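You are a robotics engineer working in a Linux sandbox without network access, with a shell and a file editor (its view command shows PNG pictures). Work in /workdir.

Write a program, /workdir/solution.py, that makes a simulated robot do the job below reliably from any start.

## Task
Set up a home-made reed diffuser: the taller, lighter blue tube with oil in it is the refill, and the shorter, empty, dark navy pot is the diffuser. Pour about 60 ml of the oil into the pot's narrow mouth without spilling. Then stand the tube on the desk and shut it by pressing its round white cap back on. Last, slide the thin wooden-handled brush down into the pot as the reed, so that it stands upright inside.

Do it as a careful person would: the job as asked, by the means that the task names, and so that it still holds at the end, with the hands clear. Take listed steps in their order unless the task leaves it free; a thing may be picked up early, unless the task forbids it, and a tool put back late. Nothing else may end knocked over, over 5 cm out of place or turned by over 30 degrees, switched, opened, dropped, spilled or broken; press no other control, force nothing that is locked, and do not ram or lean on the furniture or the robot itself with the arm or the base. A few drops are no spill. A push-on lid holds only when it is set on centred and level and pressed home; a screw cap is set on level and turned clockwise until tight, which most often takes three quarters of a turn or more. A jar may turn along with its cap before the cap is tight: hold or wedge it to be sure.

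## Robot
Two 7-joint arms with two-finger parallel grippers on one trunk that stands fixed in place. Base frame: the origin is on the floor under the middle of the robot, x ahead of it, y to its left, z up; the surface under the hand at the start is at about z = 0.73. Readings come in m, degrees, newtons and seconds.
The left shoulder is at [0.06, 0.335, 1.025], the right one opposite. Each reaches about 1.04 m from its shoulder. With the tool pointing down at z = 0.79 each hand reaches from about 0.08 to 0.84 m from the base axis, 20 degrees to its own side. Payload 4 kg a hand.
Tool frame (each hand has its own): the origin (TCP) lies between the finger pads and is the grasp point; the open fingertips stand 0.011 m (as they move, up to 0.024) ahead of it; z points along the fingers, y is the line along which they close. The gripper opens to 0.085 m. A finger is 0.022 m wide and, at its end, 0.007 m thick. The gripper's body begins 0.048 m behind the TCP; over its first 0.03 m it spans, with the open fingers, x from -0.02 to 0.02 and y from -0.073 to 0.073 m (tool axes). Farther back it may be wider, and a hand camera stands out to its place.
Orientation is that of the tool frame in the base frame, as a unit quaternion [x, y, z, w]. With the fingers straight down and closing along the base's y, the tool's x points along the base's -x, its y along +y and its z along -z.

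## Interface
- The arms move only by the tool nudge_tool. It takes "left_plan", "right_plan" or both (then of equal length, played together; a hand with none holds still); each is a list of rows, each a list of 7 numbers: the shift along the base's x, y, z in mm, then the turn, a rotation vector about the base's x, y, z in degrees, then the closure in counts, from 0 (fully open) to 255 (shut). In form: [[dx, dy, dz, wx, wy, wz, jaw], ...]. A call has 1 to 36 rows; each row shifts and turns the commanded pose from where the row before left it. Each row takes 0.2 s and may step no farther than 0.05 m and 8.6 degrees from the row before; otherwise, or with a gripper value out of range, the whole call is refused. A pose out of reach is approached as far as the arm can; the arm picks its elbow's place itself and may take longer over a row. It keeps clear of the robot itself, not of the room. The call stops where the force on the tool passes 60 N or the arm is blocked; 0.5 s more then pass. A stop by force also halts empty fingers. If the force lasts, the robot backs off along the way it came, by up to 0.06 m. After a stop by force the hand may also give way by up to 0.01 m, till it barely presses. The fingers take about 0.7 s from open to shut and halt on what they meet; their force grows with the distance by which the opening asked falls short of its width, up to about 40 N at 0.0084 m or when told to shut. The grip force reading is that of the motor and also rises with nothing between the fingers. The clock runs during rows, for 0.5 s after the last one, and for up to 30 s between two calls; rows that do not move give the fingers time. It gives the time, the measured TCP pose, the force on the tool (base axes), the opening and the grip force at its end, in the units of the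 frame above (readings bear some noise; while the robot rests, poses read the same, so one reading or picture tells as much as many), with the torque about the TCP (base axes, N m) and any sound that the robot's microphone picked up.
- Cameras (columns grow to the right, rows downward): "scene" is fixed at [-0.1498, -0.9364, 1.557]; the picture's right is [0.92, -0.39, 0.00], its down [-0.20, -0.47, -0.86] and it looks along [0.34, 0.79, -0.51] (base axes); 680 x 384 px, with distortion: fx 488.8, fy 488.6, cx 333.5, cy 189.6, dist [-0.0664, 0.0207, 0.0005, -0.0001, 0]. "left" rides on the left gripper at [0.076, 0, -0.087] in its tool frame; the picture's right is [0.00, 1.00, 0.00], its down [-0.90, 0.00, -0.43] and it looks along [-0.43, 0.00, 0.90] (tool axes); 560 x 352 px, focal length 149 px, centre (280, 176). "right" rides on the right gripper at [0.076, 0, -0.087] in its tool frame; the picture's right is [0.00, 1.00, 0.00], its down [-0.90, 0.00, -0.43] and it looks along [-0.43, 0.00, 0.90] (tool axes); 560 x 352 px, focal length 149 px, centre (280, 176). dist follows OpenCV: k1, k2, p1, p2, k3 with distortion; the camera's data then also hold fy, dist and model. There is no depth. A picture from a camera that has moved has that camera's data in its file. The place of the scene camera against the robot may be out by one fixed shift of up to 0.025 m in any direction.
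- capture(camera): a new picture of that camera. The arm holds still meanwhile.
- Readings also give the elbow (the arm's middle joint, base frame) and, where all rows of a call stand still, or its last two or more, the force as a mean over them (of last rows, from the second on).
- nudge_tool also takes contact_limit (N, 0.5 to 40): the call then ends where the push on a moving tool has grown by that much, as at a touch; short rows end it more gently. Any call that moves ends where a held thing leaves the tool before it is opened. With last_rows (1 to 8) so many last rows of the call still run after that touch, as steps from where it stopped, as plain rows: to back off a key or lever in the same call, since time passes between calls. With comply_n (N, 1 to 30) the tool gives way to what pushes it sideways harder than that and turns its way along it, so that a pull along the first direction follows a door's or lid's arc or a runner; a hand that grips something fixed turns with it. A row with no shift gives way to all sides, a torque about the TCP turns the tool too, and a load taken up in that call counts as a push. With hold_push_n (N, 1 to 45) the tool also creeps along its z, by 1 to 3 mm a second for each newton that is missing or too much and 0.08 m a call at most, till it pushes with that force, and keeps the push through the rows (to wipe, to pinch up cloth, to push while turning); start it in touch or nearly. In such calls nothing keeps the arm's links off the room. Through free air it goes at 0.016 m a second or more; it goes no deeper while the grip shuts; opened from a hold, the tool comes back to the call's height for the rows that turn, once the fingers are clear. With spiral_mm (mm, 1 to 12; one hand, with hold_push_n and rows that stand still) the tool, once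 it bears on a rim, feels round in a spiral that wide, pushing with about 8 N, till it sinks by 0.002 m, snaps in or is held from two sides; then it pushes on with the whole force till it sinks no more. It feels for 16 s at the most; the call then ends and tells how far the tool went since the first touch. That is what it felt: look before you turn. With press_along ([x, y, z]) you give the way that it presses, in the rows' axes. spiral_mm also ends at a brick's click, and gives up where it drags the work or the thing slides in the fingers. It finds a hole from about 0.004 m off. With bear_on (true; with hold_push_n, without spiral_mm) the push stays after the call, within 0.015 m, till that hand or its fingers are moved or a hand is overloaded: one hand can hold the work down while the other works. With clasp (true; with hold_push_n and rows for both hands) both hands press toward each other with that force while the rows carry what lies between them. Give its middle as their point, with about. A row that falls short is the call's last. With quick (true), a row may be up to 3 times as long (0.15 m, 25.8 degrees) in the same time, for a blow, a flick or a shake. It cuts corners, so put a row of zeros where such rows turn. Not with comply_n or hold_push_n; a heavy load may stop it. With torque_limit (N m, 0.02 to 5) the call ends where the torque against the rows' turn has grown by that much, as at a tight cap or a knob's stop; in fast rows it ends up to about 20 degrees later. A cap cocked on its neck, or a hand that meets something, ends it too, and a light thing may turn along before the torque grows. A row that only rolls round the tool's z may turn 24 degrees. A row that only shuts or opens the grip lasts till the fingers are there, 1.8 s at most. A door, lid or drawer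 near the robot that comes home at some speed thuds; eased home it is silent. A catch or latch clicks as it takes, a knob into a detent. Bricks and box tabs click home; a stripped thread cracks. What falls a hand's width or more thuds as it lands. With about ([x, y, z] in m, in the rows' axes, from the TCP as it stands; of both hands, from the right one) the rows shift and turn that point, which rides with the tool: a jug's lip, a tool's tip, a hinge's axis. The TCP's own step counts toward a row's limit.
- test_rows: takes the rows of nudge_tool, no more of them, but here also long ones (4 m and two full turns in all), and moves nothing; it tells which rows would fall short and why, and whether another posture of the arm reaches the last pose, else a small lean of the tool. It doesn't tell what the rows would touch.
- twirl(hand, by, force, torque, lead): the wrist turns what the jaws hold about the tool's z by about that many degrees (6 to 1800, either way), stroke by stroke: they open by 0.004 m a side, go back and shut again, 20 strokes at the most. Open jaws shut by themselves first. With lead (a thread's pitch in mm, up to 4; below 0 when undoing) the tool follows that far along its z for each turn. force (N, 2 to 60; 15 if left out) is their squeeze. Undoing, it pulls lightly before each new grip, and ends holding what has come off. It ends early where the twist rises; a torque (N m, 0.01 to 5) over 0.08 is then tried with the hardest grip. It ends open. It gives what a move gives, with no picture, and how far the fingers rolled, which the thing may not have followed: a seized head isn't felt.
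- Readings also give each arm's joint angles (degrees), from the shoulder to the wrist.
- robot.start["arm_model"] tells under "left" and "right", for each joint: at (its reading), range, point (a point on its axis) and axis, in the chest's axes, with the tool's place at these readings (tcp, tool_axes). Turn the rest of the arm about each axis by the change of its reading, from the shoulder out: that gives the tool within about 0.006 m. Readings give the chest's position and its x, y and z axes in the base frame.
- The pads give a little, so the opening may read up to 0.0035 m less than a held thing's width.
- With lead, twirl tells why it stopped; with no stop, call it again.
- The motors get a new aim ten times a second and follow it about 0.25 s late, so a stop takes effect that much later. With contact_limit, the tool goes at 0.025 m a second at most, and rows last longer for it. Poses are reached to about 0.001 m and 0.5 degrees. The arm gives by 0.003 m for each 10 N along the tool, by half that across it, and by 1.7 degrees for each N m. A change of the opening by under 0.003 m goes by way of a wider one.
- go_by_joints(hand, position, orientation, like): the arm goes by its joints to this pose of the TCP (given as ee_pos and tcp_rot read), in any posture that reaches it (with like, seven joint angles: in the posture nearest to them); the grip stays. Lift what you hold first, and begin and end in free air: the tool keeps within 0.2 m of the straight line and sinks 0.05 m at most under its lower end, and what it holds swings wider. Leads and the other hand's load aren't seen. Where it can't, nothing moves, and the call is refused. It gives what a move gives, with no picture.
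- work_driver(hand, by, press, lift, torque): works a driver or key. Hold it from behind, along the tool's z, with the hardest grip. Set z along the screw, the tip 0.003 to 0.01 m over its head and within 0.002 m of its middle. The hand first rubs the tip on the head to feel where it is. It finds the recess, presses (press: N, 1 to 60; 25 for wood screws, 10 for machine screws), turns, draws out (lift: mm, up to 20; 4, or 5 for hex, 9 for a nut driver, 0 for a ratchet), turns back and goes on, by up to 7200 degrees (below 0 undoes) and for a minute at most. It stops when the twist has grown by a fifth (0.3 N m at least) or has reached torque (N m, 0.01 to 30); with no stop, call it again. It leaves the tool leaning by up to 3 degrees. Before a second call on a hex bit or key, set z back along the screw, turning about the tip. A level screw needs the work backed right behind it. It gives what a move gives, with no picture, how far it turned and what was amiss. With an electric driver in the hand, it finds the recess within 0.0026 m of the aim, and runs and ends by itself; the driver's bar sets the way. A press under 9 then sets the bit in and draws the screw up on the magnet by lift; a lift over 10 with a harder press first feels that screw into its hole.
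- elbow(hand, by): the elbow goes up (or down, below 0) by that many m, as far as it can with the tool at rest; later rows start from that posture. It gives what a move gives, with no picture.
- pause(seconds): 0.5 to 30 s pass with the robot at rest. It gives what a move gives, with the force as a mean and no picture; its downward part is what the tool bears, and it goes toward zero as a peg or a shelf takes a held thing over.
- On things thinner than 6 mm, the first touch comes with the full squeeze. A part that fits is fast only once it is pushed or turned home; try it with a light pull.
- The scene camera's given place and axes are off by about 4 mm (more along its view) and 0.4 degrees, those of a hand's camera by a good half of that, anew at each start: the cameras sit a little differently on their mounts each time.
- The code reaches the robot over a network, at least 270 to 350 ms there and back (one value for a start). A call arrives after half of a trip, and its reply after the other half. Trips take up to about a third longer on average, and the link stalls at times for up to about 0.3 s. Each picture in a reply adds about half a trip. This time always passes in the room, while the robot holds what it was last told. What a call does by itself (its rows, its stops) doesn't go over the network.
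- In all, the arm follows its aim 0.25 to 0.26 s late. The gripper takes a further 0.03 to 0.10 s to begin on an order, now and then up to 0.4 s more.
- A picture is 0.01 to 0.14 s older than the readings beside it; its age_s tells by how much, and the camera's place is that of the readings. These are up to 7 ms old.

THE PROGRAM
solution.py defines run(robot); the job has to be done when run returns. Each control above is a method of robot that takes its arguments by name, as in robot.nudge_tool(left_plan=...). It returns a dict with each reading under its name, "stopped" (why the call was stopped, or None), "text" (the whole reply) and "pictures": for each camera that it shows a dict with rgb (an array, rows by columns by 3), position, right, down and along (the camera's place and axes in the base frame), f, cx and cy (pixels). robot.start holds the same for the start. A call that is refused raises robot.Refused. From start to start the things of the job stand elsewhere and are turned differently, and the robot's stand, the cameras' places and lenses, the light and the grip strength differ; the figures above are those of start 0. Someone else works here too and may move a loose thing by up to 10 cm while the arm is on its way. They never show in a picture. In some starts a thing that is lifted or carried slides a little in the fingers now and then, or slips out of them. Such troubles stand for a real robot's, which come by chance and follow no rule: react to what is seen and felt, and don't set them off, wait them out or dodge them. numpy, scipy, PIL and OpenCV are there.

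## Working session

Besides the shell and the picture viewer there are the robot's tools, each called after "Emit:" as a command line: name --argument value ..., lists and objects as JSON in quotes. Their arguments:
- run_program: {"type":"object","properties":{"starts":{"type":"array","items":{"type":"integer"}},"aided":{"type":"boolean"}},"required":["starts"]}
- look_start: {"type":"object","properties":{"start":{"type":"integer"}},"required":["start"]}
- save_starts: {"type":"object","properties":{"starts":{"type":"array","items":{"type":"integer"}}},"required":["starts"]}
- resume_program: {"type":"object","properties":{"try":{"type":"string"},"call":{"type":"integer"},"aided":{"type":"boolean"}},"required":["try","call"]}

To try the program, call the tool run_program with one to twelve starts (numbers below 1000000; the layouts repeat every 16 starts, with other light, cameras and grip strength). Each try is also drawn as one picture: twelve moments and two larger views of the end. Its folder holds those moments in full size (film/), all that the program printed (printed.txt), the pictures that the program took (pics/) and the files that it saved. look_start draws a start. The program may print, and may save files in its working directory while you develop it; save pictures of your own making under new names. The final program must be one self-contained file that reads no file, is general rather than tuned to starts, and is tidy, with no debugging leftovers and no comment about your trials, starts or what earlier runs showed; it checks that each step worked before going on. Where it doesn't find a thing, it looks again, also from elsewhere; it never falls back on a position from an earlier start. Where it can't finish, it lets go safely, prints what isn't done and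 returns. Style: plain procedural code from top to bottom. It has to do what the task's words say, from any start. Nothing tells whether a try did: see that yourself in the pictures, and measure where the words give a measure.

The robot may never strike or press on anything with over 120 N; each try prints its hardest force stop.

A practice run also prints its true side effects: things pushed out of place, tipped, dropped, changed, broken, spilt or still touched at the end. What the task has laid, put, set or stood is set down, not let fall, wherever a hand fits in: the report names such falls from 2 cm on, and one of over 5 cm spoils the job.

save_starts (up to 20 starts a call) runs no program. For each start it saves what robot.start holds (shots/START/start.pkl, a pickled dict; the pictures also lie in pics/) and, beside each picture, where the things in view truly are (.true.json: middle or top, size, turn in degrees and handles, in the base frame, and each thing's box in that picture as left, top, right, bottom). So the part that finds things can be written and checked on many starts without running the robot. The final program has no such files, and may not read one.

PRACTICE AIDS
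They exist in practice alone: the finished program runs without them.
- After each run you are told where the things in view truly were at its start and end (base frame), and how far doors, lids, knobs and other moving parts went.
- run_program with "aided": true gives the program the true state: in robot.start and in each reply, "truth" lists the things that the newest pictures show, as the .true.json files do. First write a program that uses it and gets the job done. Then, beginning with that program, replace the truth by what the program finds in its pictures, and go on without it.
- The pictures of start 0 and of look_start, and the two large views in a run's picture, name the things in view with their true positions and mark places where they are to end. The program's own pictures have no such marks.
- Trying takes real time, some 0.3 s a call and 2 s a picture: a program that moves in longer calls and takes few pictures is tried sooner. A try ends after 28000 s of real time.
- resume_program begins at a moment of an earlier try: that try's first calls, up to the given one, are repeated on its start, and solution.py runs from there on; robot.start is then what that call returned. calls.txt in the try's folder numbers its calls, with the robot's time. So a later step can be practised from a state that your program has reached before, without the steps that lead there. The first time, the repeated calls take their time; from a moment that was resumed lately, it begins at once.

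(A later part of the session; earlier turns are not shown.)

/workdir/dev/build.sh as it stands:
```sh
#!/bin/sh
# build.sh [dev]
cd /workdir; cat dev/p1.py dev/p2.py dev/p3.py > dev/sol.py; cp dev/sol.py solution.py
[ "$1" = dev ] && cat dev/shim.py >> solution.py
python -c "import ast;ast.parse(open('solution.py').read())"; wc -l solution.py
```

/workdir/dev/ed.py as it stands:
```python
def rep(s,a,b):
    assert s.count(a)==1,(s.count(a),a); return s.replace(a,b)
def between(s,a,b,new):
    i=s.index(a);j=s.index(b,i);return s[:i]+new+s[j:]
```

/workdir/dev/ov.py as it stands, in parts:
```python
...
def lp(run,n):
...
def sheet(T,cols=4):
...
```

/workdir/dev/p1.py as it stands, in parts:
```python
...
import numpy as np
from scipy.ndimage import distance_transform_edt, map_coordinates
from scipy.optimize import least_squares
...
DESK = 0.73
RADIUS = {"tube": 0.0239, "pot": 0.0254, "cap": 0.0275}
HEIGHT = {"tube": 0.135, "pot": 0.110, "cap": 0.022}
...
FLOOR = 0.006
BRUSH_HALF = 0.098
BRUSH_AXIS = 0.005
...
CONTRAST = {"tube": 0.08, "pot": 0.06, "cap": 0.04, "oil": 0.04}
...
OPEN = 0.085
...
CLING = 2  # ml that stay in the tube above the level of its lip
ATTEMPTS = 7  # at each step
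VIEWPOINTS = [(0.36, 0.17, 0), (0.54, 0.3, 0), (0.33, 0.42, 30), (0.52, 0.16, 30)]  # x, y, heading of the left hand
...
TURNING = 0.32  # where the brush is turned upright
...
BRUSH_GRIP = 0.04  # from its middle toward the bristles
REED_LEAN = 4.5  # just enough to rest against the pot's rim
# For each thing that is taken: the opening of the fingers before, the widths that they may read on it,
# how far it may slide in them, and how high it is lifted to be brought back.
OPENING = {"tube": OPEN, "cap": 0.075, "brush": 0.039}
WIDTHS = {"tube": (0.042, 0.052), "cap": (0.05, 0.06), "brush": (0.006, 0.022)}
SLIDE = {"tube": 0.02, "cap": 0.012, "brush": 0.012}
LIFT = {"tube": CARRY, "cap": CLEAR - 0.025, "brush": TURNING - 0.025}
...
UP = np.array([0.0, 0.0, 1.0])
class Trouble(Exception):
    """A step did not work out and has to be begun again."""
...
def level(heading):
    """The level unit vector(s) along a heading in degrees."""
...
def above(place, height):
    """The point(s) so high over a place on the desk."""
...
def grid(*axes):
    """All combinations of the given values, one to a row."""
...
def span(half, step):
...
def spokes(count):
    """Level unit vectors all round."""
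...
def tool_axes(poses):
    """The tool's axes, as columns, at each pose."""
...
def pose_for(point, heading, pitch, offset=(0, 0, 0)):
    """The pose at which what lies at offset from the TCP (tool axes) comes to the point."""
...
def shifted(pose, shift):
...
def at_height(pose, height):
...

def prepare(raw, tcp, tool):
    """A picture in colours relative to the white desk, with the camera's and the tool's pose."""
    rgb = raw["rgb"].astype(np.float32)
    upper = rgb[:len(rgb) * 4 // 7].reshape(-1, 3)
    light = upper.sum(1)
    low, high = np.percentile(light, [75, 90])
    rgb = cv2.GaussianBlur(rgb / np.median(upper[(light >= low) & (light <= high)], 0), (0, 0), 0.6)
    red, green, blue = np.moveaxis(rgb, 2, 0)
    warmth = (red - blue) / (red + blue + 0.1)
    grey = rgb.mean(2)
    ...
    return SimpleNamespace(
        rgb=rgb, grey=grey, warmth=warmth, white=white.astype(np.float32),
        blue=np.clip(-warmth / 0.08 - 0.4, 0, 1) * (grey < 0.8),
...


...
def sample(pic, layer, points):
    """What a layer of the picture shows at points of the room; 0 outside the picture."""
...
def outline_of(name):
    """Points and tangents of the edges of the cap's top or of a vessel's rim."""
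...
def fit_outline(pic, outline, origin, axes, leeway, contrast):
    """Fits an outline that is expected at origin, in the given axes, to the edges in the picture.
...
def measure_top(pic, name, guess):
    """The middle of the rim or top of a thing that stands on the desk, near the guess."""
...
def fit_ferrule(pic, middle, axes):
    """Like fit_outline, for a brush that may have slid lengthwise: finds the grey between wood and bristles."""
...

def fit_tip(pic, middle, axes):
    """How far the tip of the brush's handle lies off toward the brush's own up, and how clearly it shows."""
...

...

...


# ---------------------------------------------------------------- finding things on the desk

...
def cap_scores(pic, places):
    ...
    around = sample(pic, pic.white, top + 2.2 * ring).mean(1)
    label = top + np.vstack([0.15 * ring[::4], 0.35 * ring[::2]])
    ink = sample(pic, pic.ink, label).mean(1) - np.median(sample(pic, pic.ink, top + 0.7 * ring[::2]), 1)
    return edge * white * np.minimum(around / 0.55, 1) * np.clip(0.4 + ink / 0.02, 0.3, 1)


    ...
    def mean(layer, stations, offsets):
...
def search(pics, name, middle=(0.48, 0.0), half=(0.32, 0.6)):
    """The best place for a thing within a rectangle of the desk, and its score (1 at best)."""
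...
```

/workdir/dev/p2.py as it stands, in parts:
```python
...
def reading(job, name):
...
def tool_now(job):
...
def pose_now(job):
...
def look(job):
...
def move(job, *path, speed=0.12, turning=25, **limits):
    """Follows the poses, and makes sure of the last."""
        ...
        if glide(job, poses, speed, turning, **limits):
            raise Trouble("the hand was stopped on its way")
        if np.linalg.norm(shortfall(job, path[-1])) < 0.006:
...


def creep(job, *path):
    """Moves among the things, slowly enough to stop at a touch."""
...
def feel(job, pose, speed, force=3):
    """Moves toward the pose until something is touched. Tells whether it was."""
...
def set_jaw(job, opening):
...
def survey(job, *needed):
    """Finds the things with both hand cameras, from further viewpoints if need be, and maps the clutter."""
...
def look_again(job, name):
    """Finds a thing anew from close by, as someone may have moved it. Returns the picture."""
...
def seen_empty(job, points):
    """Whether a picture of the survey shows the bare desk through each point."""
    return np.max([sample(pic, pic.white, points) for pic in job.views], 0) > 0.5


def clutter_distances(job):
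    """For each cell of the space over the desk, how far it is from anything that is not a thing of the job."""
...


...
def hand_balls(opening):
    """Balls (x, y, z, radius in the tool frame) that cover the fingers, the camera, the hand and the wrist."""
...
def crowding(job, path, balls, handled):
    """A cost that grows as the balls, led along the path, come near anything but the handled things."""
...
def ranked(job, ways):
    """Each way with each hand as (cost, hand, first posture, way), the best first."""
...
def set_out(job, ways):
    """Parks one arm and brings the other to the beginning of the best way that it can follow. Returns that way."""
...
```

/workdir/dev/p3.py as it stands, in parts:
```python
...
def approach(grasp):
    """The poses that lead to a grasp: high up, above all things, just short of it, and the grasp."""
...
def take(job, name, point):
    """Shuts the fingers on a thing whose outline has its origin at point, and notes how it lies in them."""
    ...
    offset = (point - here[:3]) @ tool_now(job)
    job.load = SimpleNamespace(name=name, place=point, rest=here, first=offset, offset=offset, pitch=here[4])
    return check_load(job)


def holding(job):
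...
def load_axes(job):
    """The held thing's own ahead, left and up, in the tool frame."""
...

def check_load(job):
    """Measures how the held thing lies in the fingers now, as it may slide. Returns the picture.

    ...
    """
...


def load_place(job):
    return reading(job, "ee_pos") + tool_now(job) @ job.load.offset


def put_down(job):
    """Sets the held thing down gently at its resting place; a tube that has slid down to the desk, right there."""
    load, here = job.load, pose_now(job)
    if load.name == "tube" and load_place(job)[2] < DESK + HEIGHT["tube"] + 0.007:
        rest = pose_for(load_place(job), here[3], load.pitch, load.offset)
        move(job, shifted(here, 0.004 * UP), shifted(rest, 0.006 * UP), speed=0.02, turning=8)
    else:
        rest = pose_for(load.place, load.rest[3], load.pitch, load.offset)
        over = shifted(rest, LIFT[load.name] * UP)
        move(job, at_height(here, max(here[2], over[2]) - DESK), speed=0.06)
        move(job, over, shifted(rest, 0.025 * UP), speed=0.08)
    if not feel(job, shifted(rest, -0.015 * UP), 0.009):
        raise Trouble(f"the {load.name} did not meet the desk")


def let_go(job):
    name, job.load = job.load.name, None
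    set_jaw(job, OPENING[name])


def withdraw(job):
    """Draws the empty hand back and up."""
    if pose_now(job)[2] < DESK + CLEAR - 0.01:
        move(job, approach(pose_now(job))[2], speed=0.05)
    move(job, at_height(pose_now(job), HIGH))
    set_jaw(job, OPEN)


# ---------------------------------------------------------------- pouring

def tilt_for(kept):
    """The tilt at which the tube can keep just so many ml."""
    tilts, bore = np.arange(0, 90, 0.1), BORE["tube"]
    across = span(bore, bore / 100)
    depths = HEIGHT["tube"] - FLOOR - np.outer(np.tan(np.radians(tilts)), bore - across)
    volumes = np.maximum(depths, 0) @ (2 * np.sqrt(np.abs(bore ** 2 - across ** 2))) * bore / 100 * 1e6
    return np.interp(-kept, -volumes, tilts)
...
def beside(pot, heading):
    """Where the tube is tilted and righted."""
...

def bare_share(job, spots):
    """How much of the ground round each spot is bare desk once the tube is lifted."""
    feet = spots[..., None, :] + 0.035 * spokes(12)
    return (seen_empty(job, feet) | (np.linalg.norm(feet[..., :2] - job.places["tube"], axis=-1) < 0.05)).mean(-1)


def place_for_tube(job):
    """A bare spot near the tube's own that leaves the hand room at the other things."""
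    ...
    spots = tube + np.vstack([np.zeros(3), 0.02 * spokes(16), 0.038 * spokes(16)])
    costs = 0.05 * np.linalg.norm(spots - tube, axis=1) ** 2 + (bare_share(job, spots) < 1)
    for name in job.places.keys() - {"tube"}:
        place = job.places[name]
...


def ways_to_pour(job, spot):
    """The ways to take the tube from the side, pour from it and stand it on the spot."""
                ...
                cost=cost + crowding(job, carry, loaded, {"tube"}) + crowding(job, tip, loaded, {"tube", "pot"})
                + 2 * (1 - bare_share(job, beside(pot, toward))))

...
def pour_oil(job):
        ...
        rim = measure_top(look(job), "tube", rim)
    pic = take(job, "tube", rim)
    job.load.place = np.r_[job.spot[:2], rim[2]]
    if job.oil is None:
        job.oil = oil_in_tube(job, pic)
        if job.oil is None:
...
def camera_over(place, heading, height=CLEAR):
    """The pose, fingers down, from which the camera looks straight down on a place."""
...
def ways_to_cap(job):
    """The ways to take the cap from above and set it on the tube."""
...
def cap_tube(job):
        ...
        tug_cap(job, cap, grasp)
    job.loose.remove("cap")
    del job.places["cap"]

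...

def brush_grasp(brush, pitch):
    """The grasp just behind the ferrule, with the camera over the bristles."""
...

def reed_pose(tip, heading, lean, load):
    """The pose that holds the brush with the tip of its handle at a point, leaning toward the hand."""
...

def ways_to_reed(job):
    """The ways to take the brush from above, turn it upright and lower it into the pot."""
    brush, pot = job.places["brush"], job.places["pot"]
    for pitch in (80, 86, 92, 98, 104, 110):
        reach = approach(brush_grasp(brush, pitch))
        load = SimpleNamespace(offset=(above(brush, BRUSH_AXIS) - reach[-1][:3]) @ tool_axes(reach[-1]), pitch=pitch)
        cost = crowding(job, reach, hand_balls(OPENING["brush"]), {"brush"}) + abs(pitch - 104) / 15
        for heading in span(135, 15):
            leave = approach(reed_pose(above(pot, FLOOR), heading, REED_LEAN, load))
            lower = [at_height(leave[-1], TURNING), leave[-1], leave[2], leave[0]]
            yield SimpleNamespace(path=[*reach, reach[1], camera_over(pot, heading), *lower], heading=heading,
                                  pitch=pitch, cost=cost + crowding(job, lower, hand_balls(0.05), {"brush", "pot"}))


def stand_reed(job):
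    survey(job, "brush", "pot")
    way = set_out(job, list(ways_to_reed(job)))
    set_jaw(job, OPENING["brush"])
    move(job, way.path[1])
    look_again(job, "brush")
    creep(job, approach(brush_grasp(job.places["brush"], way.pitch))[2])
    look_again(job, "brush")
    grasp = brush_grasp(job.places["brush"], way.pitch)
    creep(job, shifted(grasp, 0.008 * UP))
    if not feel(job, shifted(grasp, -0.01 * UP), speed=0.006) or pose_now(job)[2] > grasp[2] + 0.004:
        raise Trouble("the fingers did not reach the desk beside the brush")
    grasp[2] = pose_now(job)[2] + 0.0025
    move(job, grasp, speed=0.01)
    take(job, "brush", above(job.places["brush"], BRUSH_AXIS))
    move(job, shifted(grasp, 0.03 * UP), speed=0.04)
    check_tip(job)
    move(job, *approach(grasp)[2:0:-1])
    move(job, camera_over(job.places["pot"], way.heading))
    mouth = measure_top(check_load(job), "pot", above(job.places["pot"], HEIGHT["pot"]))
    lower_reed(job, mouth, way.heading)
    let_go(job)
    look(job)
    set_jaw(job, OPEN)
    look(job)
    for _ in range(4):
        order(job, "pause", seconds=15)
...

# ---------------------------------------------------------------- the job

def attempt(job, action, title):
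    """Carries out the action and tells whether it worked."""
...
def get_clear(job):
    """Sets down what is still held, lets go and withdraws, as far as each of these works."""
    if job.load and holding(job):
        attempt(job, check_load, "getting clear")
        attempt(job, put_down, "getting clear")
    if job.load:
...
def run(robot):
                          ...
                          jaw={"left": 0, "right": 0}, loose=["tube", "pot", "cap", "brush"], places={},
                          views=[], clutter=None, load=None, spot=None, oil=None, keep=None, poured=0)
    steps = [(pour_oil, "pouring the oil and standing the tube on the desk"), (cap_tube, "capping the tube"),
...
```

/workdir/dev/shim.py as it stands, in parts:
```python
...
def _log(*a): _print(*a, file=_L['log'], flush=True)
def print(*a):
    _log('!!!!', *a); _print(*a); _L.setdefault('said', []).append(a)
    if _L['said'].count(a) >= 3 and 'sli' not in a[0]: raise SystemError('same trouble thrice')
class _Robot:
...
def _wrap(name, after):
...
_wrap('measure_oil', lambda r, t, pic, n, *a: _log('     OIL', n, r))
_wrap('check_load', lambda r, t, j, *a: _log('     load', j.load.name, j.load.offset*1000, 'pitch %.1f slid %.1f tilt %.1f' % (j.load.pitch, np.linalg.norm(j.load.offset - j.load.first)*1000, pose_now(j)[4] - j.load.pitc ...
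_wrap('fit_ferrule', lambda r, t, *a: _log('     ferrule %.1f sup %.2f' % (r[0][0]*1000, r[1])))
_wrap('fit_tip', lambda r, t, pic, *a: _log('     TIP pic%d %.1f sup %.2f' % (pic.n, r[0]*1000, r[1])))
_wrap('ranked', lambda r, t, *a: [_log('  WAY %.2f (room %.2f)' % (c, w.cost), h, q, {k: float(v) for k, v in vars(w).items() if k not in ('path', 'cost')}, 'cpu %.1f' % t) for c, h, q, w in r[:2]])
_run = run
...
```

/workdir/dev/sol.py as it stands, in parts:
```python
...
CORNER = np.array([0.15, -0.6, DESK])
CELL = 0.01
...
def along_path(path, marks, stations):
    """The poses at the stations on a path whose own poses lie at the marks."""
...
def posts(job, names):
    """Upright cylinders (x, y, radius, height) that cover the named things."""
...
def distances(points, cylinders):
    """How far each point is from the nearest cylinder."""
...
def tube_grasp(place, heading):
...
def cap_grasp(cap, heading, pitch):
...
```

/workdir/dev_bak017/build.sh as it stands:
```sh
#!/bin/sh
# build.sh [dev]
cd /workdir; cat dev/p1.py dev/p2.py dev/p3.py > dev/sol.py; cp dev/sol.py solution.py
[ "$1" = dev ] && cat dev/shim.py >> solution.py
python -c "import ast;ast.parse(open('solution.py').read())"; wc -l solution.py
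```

```bash
cd /workdir && cat > /tmp/e.py <<'E'
import sys; sys.path.insert(0,'dev')
from ed import *
s=open('dev/p1.py').read()
s=between(s,'def fit_tip','# ---------------------------------------------------------------- finding things','')
s=rep(s,'from scipy.ndimage import distance_transform_edt, map_coordinates','from scipy.ndimage import binary_dilation, binary_opening, distance_transform_edt, label, map_coordinates')
s=rep(s,'''    label = top + np.vstack''','''    middle = top + np.vstack''')
s=rep(s,'sample(pic, pic.ink, label)','sample(pic, pic.ink, middle)')
s=rep(s,'def prepare(','''def bare_desk(grey, white):
    """Where a picture shows the desk itself: white, smooth and part of a wide area."""
    slope = np.hypot(*np.gradient(np.log(cv2.GaussianBlur(grey, (0, 0), 0.8) + 0.02)))
    smooth = binary_opening(white & (slope < 0.03), iterations=2)
    areas = label(smooth)[0]
    wide = smooth & (np.bincount(areas.ravel())[areas] > 1500)
    return binary_dilation(wide, iterations=3, mask=white & (grey > 0.7))


def prepare(''')
s=rep(s,'white=white.astype(np.float32),','white=white * 1.0, bare=bare_desk(grey, white) * 1.0,')
s=rep(s,'''# how far it may slide in them, and how''','''# how far it may slide and turn in them, and how''')
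s=rep(s,'SLIDE = {"tube": 0.02, "cap": 0.012, "brush": 0.012}','PLAY = {"tube": (0.02, 15), "cap": (0.009, 8), "brush": (0.012, 8)}')
s=rep(s,'ATTEMPTS = 7 ','ATTEMPTS = 8 ')
open('dev/p1.py','w').write(s)

s=open('dev/p2.py').read()
s=rep(s,'sample(pic, pic.white, points) for pic in job.views','sample(pic, pic.bare, points) for pic in job.views')
s=rep(s,'raise Trouble("the hand was stopped on its way")','raise Trouble(f"a move was {job.now[\'stopped\']}")')
s=rep(s,'''def clutter_distances''','''def bare_share(job, spots):
    """How much of the ground round each spot is bare desk, but for the tube."""
    feet = above(spots, 0)[..., None, :] + 0.036 * spokes(16)
    return (seen_empty(job, feet) | (np.linalg.norm(feet[..., :2] - job.places["tube"], axis=-1) < 0.034)).mean(-1)


def clutter_distances''')
open('dev/p2.py','w').write(s)

s=open('dev/p3.py').read()
s=rep(s,'''    job.load = SimpleNamespace(name=name, place=point, rest=here, first=offset, offset=offset, pitch=here[4])
    return check_load(job)
''','''    job.load = SimpleNamespace(name=name, rests=[(point, here[3])], first=(offset, here[4]), offset=offset,
                               pitch=here[4])
''')
s=between(s,'def check_load','def let_go','''def load_place(job):
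    return reading(job, "ee_pos") + tool_now(job) @ job.load.offset


def measure_load(job, pic):
    """Measures how the held thing lies in the fingers now, as it may slide. Tells whether it was made out.

    The load's offset is where its outline is in the tool frame; its pitch is that of the tool at which it
    is level as it was on the desk.
    """
    load, origin, axes = job.load, load_place(job), pic.tool @ load_axes(job)
    if load.name == "brush":
        values, support = fit_ferrule(pic, origin, axes)
    else:
        fits = []
        for drop in (0, 0.034) if load.name == "tube" else (0,):
            values, support = fit_outline(pic, outline_of(load.name), origin - drop * axes[:, 2], axes,
                                          (0.012, 0.005, 0.018, 8), CONTRAST[load.name])
            fits.append((values - [0, 0, drop, 0], support))
        values, support = max(fits, key=lambda fit: fit[1])
    if support > 0.6:
        load.offset = load.offset + load_axes(job) @ values[:3]
        load.pitch -= values[3]
    return support > 0.6


def check_load(job):
    """Makes sure that the thing is still held well. Returns the picture."""
    load = job.load
    if not holding(job):
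        raise Trouble(f"the {load.name} is not in the fingers")
    pic = look(job)
    if not measure_load(job, pic) or np.any(
            np.greater([np.linalg.norm(load.offset - load.first[0]), abs(load.pitch - load.first[1])], PLAY[load.name])):
        raise Trouble(f"the {load.name} has slipped in the fingers")
    return pic


def put_down(job):
    """Sets the held thing down gently, at the first of its resting places where it gets down to the desk.

    A tube that has slid down to the desk is stood right there.
    """
    load = job.load
    low = load.rests[0][0][2] + 0.004
    if load.name == "tube" and load_place(job)[2] < low:
        load.rests.insert(0, (load_place(job), pose_now(job)[3]))
    for place, heading in load.rests:
        here, rest = pose_now(job), pose_for(place, heading, load.pitch, load.offset)
        over = shifted(rest, (LIFT[load.name] if np.linalg.norm((place - load_place(job))[:2]) > 0.01 else 0.006) * UP)
        over[2] = max(over[2], here[2] + 0.004)
        move(job, at_height(here, over[2] - DESK), speed=0.06)
        move(job, over, speed=0.08)
        touched = over[2] > rest[2] + 0.015 and feel(job, shifted(rest, 0.012 * UP), 0.025)
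        if touched or feel(job, shifted(rest, -0.015 * UP), 0.008):
            measure_load(job, look(job))
            if load_place(job)[2] < low:
                return
    raise Trouble(f"the {load.name} did not get down to the desk")


''')
s=between(s,'def bare_share','def place_for_tube','')
s=rep(s,'''    costs = 0.05 * np.linalg.norm(spots - tube, axis=1) ** 2 + (bare_share(job, spots) < 1)
''','''    costs = np.linalg.norm(spots - tube, axis=1) ** 2 * np.where(bare_share(job, spots) < 1, 1000, 0.05)
''')
s=rep(s,'+ 2 * (1 - bare_share(job, beside(pot, toward))))','+ 4 * (1 - bare_share(job, np.linspace(spot, beside(pot, toward), 5)).mean()))')
s=rep(s,'''    pic = take(job, "tube", rim)
    job.load.place = np.r_[job.spot[:2], rim[2]]
''','''    take(job, "tube", rim)
    pic = check_load(job)
    job.load.rests.insert(0, (np.r_[job.spot[:2], load_place(job)[2]], way.heading))
''')
s=rep(s,'''    job.loose.remove("cap")
''','''    job.loose = ["pot", "brush"]
''')
s=between(s,'def brush_grasp','def reed_pose','''def brush_grasp(brush, pitch, station=BRUSH_GRIP, turn=0):
    """A grasp so far from the brush's middle; unless it is turned round, with the camera over the bristles."""
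    return pose_for(above(brush, BRUSH_AXIS) + station * level(brush[2]), brush[2] + turn, pitch, (0, 0, 0.021))


''')
s=between(s,'def ways_to_reed','# ---------------------------------------------------------------- the job','''def ways_to_reed(job):
    """The ways to take the brush from above, turn it upright and lower it into the pot."""
    brush, pot = job.places["brush"], job.places["pot"]
    for pitch in (85, 90, 95, 100, 105, 110):
        reach = approach(brush_grasp(brush, pitch))
        load = SimpleNamespace(offset=(above(brush, BRUSH_AXIS) - reach[-1][:3]) @ tool_axes(reach[-1]), pitch=pitch)
        cost = crowding(job, reach, hand_balls(OPENING["brush"]), {"brush"}) + abs(pitch - 100) / 15
        for heading in span(135, 15):
            leave = approach(reed_pose(above(pot, FLOOR), heading, REED_LEAN, load))
            lower = [at_height(leave[-1], TURNING), leave[-1], leave[2], leave[0]]
            beneath = np.linspace(above(brush, 0), above(pot, 0) - 0.15 * level(heading), 6)
            yield SimpleNamespace(
                path=[*reach, reach[1], camera_over(pot, heading), *lower], heading=heading, grip=(pitch,),
                cost=cost + crowding(job, lower, hand_balls(OPEN), {"brush", "pot"})
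                + 3 * (1 - bare_share(job, beneath[1:]).mean()))


def ways_to_free(job):
    """The ways to take the brush anywhere along its length and lay it back where it lay at first."""
    for grip in grid([45, 60, 75, 90, 105], span(0.075, 0.025), [0, 180]):
        reach, leave = (approach(brush_grasp(place, *grip)) for place in (job.places["brush"], job.brush_home))
        cost = sum(crowding(job, path, hand_balls(OPENING["brush"]), {"brush"}) for path in (reach, leave))
        yield SimpleNamespace(path=[*reach, reach[0], *leave], grip=grip,
                              cost=cost + abs(grip[0] - 90) / 20 + 30 * abs(grip[1]))


def take_brush(job, way):
    """Feels for the desk with a finger on either side of the brush, and takes it."""
    set_jaw(job, OPENING["brush"])
    move(job, way.path[1])
    look_again(job, "brush")
    creep(job, approach(brush_grasp(job.places["brush"], *way.grip))[2])
    look_again(job, "brush")
    grasp = brush_grasp(job.places["brush"], *way.grip)
    creep(job, shifted(grasp, 0.012 * UP))
    if not feel(job, shifted(grasp, -0.01 * UP), speed=0.006):
        raise Trouble("the fingers did not meet the desk beside the brush")
    grasp[2] = pose_now(job)[2] + 0.002
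    move(job, grasp, speed=0.01)
    take(job, "brush", above(job.places["brush"], BRUSH_AXIS))


def free_brush(job):
    """Lays a brush that has fallen too near other things back where there is room to take it properly."""
    way = set_out(job, list(ways_to_free(job)))
    take_brush(job, way)
    job.load.rests = [(above(job.brush_home, BRUSH_AXIS), way.path[-1][3])]
    get_clear(job)


def check_handle(job):
    """Makes sure that the brush is held well and does not droop, which would shorten its handle in the picture."""
    pic = check_load(job)
    droop = np.radians(max(5, 101 - job.load.pitch)) * (BRUSH_HALF + BRUSH_GRIP)
    tips = grid([-BRUSH_HALF], span(0.012, 0.002), [-droop])
    if sample(pic, pic.wood, load_place(job) + tips @ (pic.tool @ load_axes(job)).T).max() < 0.5:
        raise Trouble("the brush droops in the fingers")


def check_reed(pic, mouth, heading):
    """Makes sure that the handle shows in the pot's mouth and is hidden by its near wall."""
    opening = mouth + np.vstack([0.006 * spokes(6), 0.014 * spokes(12)])
    wall = mouth - RADIUS["pot"] * level(heading) - np.linspace(0.01, 0.03, 5)[:, None] * UP
    if sample(pic, pic.wood, opening).mean() < 0.1 or sample(pic, pic.blue, wall).mean() < 0.4:
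        raise Trouble("the brush does not stand in the pot")


def lower_reed(job, mouth, heading):
    """Turns the brush upright, slides it into the pot, and stands it on the floor, leaning toward the rim."""
    load, entry = job.load, mouth + 0.02 * UP
    move(job, at_height(pose_now(job), TURNING - 0.05), at_height(reed_pose(entry, heading, 0, load), TURNING))
    check_load(job)
    creep(job, reed_pose(entry, heading, 0, load))
    check_handle(job)
    foot = above(mouth, FLOOR) - 0.008 * level(heading)
    creep(job, reed_pose(above(mouth, FLOOR + 0.025), heading, 0, load),
          reed_pose(foot + 0.012 * UP, heading, REED_LEAN, load))
    if not feel(job, reed_pose(foot - 0.012 * UP, heading, REED_LEAN, load), 0.006, 1):
        raise Trouble("the brush did not meet the pot's floor")
    check_reed(check_load(job), mouth, heading)


def stand_reed(job):
    survey(job, "brush", "pot")
    if job.brush_home is None:
        job.brush_home = job.places["brush"]
    elif min(way.cost for way in ways_to_reed(job)) > 15:
        free_brush(job)
        survey(job, "brush", "pot")
    way = set_out(job, list(ways_to_reed(job)))
    take_brush(job, way)
    grasp = pose_now(job)
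    move(job, shifted(grasp, 0.03 * UP), speed=0.04)
    check_handle(job)
    move(job, *approach(grasp)[2:0:-1])
    move(job, camera_over(job.places["pot"], way.heading))
    mouth = measure_top(check_load(job), "pot", above(job.places["pot"], HEIGHT["pot"]))
    lower_reed(job, mouth, way.heading)
    let_go(job)
    move(job, approach(pose_now(job))[2], speed=0.05)
    set_jaw(job, OPEN)
    check_reed(look(job), mouth, way.heading)


''')
s=rep(s,'keep=None, poured=0)','keep=None, poured=0,\n                          brush_home=None)')
s=rep(s,'''        attempt(job, check_load, "getting clear")
''','''        measure_load(job, look(job))
''')
open('dev/p3.py','w').write(s)
s=open('dev/shim.py').read()
s=rep(s,"j.load.offset - j.load.first)","j.load.offset - j.load.first[0])")
s=between(s,"_wrap('fit_tip'","_wrap('ranked'","")
s=rep(s,"_wrap('check_load', lambda r, t, j, *a: _log('     load',","_wrap('measure_load', lambda ok, t, j, r: _log('     load' if ok else '     NOFIT',")
s=rep(s,"{k: float(v) for k","{k: np.round(v, 3).tolist() for k")
s=rep(s,"'sli' not in a[0]","'sli' not in a[0] and 'left the tool' not in a[0]")
open('dev/shim.py','w').write(s)
E
python /tmp/e.py; dev/build.sh dev; cat > dev/plan2.py <<'E'
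import sys,time; sys.path.insert(0,'dev')
from ov import *
def mkjob(run,ns,s):
    d=pickle.load(open(f'shots/{s}/start.pkl','rb'))
    job=SimpleNamespace(now=d,arms=d['arm_model'],places={},views=[lp(run,n) for n in ns])
    for n in ('tube','pot','cap','brush'): job.places[n]=search(job.views,n)[0]
    job.clutter=clutter_distances(job);return job
def show(n,job,W):
    t=time.time();c,h,q,w=ranked(job,list(W))[0];print(' ',n,'%.1f (%.1f)'%(c,w.cost),h[0],[np.round(v,3).tolist() for k,v in vars(w).items() if k not in('path','cost')],end='')
if __name__=='__main__':
  for run in sys.argv[1:]:
    job=mkjob(run,[1,2,3,4],int(run.split('start')[1])%16);spot=place_for_tube(job);print(run,'shift',(spot[:2]-job.places['tube'])*1000,end='')
    show('pour',job,ways_to_pour(job,spot));job.places['tube']=spot[:2]
    show('cap',job,ways_to_cap(job));del job.places['cap']
    show('reed',job,ways_to_reed(job));print()
E
python dev/plan2.py $(cd runs; ls -d 017_* 018_*)
```

```text
1168 solution.py
017_start0 shift [26.9 26.9]  pour 3.3 (0.4) l [30.0, 97.5]  cap 0.6 (0.2) l [0, 90]  reed 2.2 (0.8) r [90.0, [95]]
017_start19 shift [14.5 35.1]  pour 2.7 (1.0) l [0.0, 45.0]  cap 0.6 (0.2) l [0, 90]  reed 1.6 (0.3) l [60.0, [100]]
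017_start2 shift [-14.5  35.1]  pour 1.0 (0.1) l [30.0, 52.5]  cap 0.7 (0.3) r [0, 90]  reed 3.2 (1.1) r [30.0, [90]]
017_start5 shift [ 0. 38.]  pour 1.0 (0.1) l [30.0, 30.0]  cap 0.7 (0.3) l [-180, 90]  reed 9.8 (4.9) l [-60.0, [100]]
018_start11 shift [18.5  7.7]  pour 3.4 (2.2) l [-90.0, -112.5]  cap 0.8 (0.3) r [0, 90]  reed 1.9 (0.7) r [105.0, [100]]
018_start12 shift [0. 0.]  pour 14.5 (11.6) r [60.0, 127.5]  cap 6.1 (5.6) l [15, 60]  reed 10.5 (8.0) r [105.0, [85]]
018_start15 shift [ 0. 38.]  pour 2.3 (1.0) l [0.0, 67.5]  cap 0.6 (0.2) l [0, 90]  reed 1.5 (0.4) l [75.0, [100]]
018_start6 shift [14.5 35.1]  pour 1.7 (0.7) r [120.0, 142.5]  cap 0.7 (0.3) l [-180, 90]  reed 3.1 (1.6) r [-30.0, [100]]
018_start8 shift [35.1 14.5]  pour 12.0 (10.0) r [75.0, 97.5]  cap 0.7 (0.3) l [0, 90]  reed 1.8 (0.6) l [30.0, [100]]
018_start9 shift [-7.7 18.5]  pour 1.1 (0.2) l [30.0, 30.0]  cap 0.8 (0.3) r [0, 90]  reed 5.6 (4.6) r [90.0, [105]]
```

```bash
cd /workdir && cat > /tmp/t.py <<'E'
import sys; sys.path.insert(0,'dev')
from plan2 import *
T=[]
for run in sys.argv[1:]:
    job=mkjob(run,[1,2,3,4],int(run.split('start')[1])%16)
    H=(job.clutter==0).sum(2)[::-1,::-1]
    im=cv2.resize(cv2.applyColorMap(np.clip(H*17,0,255).astype(np.uint8),cv2.COLORMAP_JET),None,fx=6,fy=6,interpolation=cv2.INTER_NEAREST);im[cv2.resize((H==0)*1,None,fx=6,fy=6,interpolation=cv2.INTER_NEAREST)>0]=255
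    for x,y,r,h in posts(job,job.places): cv2.circle(im,(int((.595-y)*600),int((.845-x)*600)),int(r*600),(0,0,0),1)
    cv2.putText(im,run,(5,410),0,.6,(0,0,0),2);T.append(im)
sheet(T,2)
E
python /tmp/t.py 017_start5 018_start8 018_start9 018_start12
```

```text
(no output)
```

View /workdir/dev/v.png

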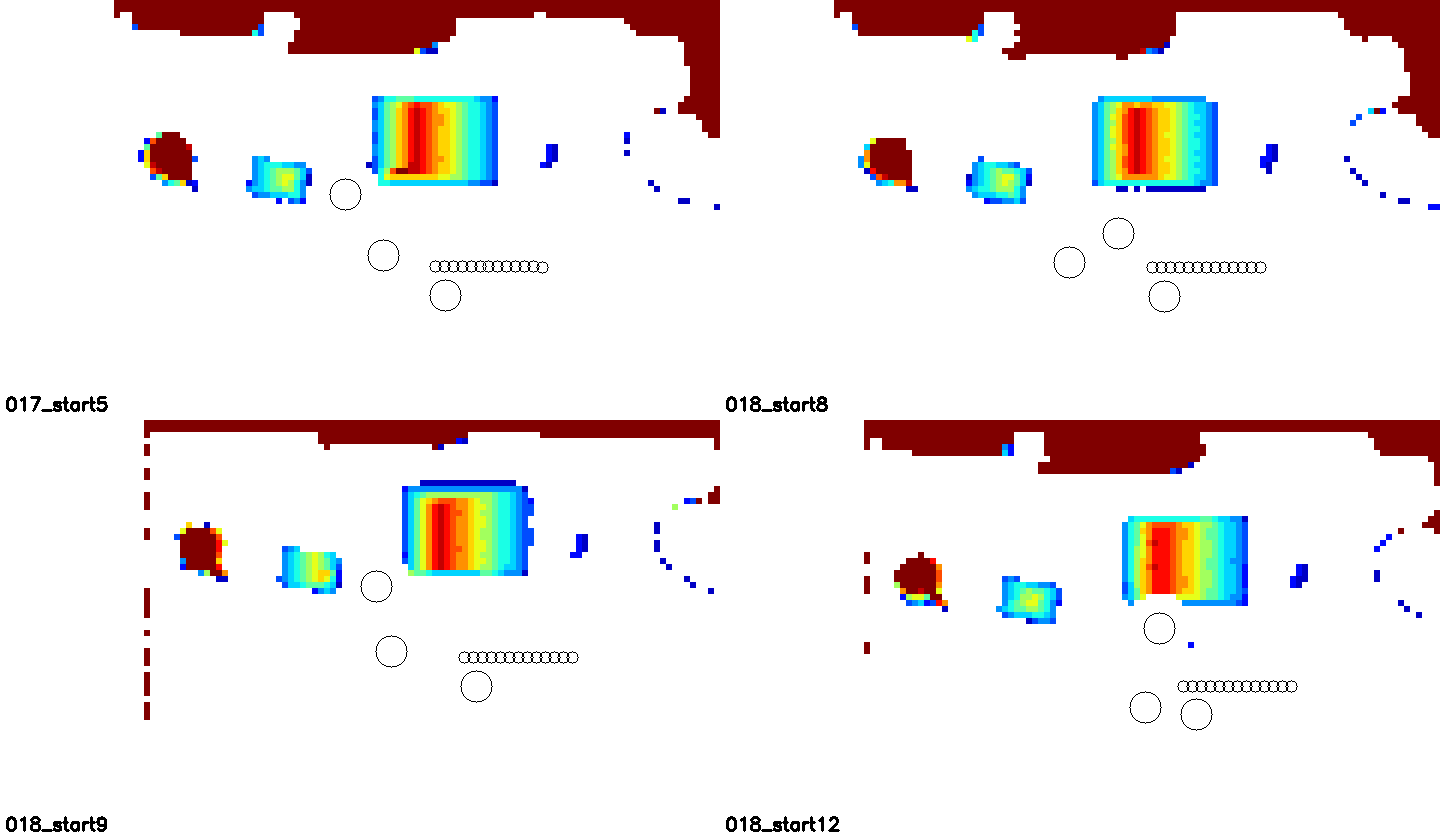

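```bash
cd /workdir && cat > /tmp/e.py <<'E'
import sys; sys.path.insert(0,'dev')
from ed import *
s=open('dev/p2.py').read()
s=between(s,'def seen_empty','def bare_share','''def seen_empty(job, points):
    """Whether a picture of the survey shows the bare desk through each point; well above it, anything as pale."""
    low = points[..., 2] < DESK + 0.035
    return np.max([np.where(low, sample(pic, pic.bare, points), sample(pic, pic.white, points))
                   for pic in job.views], 0) > 0.5


''')
open('dev/p2.py','w').write(s)
E
python /tmp/e.py; dev/build.sh dev; python dev/plan2.py $(cd runs; ls -d 017_* 018_*); cat > /tmp/t2.py <<'E'
import sys; sys.path.insert(0,'dev')
from plan2 import *
import sol
job=mkjob('018_start12',[1,2,3,4],12);print(job.places)
def rooms(path,balls,handled):
    poses = along_path(path, range(len(path)), np.arange(0, len(path) - 0.99, 0.1))
    centres = poses[:, None, :3] + balls[:, :3] @ np.swapaxes(tool_axes(poses), 1, 2)
    out=[]
    for n in job.places.keys()-handled:
        g=distances(centres,posts(job,{n}))-balls[:,3];out.append('%s %.0f b%d'%(n,g.min()*1000,g.min(0).argmin()))
    g=map_coordinates(job.clutter, np.moveaxis((centres - CORNER) / CELL, 2, 0), order=1, mode="nearest")-balls[:,3];out.append('clutter %.0f b%d'%(g.min()*1000,g.min(0).argmin()))
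    return out
for h in (45,60,75,90,105,-60,-75,-90): print(h,rooms(approach(tube_grasp(job.places['tube'],h)),hand_balls(OPEN),{'tube'}))
for h,p in ((15,60),(15,75),(0,90),(-90,90),(-60,90),(90,60)): print('cap',h,p,rooms(approach(cap_grasp(job.places['cap'],h,p)),hand_balls(.075),{'cap'}))
for p in (80,85,90): print('brush',p,rooms(approach(brush_grasp(job.places['brush'],p)),hand_balls(.039),{'cap','brush'}))
E
python /tmp/t2.py
```

```text
1170 solution.py
017_start0 shift [26.9 26.9]  pour 3.2 (0.3) l [30.0, 97.5]  cap 0.6 (0.2) l [0, 90]  reed 2.2 (0.8) r [90.0, [95]]
017_start19 shift [14.5 35.1]  pour 2.2 (1.1) l [15.0, 60.0]  cap 0.5 (0.1) l [0, 90]  reed 1.6 (0.3) l [60.0, [100]]
017_start2 shift [-14.5  35.1]  pour 1.0 (0.1) l [30.0, 52.5]  cap 0.7 (0.3) r [0, 90]  reed 3.2 (1.1) r [30.0, [90]]
017_start5 shift [ 0. 38.]  pour 1.0 (0.1) l [30.0, 30.0]  cap 0.7 (0.3) l [-180, 90]  reed 3.9 (2.9) r [105.0, [100]]
018_start11 shift [18.5  7.7]  pour 3.4 (2.2) l [-90.0, -112.5]  cap 0.8 (0.3) r [0, 90]  reed 1.9 (0.7) r [105.0, [100]]
018_start12 shift [0. 0.]  pour 3.3 (2.3) l [-120.0, -142.5]  cap 6.0 (5.5) l [15, 60]  reed 10.5 (8.0) r [105.0, [85]]
018_start15 shift [ 0. 38.]  pour 1.8 (0.5) l [0.0, 67.5]  cap 0.6 (0.2) l [0, 90]  reed 1.3 (0.2) l [75.0, [100]]
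018_start6 shift [14.5 35.1]  pour 1.5 (0.4) r [135.0, 157.5]  cap 0.7 (0.3) l [-180, 90]  reed 3.1 (1.6) r [-30.0, [100]]
018_start8 shift [35.1 14.5]  pour 5.8 (4.6) r [90.0, 112.5]  cap 0.6 (0.3) l [0, 90]  reed 1.8 (0.6) l [30.0, [100]]
018_start9 shift [-7.7 18.5]  pour 1.0 (0.2) l [30.0, 30.0]  cap 0.8 (0.3) r [0, 90]  reed 2.3 (1.2) r [90.0, [100]]
{'tube': array([ 0.5, -0.1]), 'pot': array([ 0.4, -0.1]), 'cap': array([ 0.4, -0.2]), 'brush': array([ 0.4, -0.3, 90. ])}
45 ['brush 47 b14', 'cap 46 b14', 'pot 8 b8', 'clutter 24 b0']
60 ['brush 53 b14', 'cap 63 b14', 'pot 23 b8', 'clutter 21 b0']
75 ['brush 65 b14', 'cap 75 b8', 'pot 36 b8', 'clutter 21 b1']
90 ['brush 67 b7', 'cap 77 b8', 'pot 47 b7', 'clutter 19 b1']
105 ['brush 65 b6', 'cap 81 b7', 'pot 51 b6', 'clutter 18 b2']
-60 ['brush 65 b0', 'cap 81 b1', 'pot 2 b2', 'clutter 25 b6']
-75 ['brush 63 b0', 'cap 82 b0', 'pot 18 b2', 'clutter 25 b6']
-90 ['brush 64 b0', 'cap 84 b0', 'pot 30 b2', 'clutter 21 b6']
cap 15 60 ['brush 16 b0', 'pot 13 b6', 'tube 91 b10', 'clutter 106 b0']
cap 15 75 ['brush 15 b0', 'pot 9 b8', 'tube 57 b10', 'clutter 105 b0']
cap 0 90 ['brush 25 b0', 'pot -12 b9', 'tube 32 b10', 'clutter 96 b10']
cap -90 90 ['brush -5 b6', 'pot -8 b14', 'tube 62 b9', 'clutter 62 b7']
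cap -60 90 ['brush -5 b6', 'pot 3 b14', 'tube 58 b9', 'clutter 69 b7']
cap 90 60 ['brush -6 b0', 'pot 36 b4', 'tube 80 b0', 'clutter 63 b0']
brush 80 ['pot 21 b10', 'tube 43 b4', 'clutter 49 b0']
brush 85 ['pot 9 b10', 'tube 40 b4', 'clutter 48 b0']
brush 90 ['pot -2 b10', 'tube 38 b4', 'clutter 47 b0']
```

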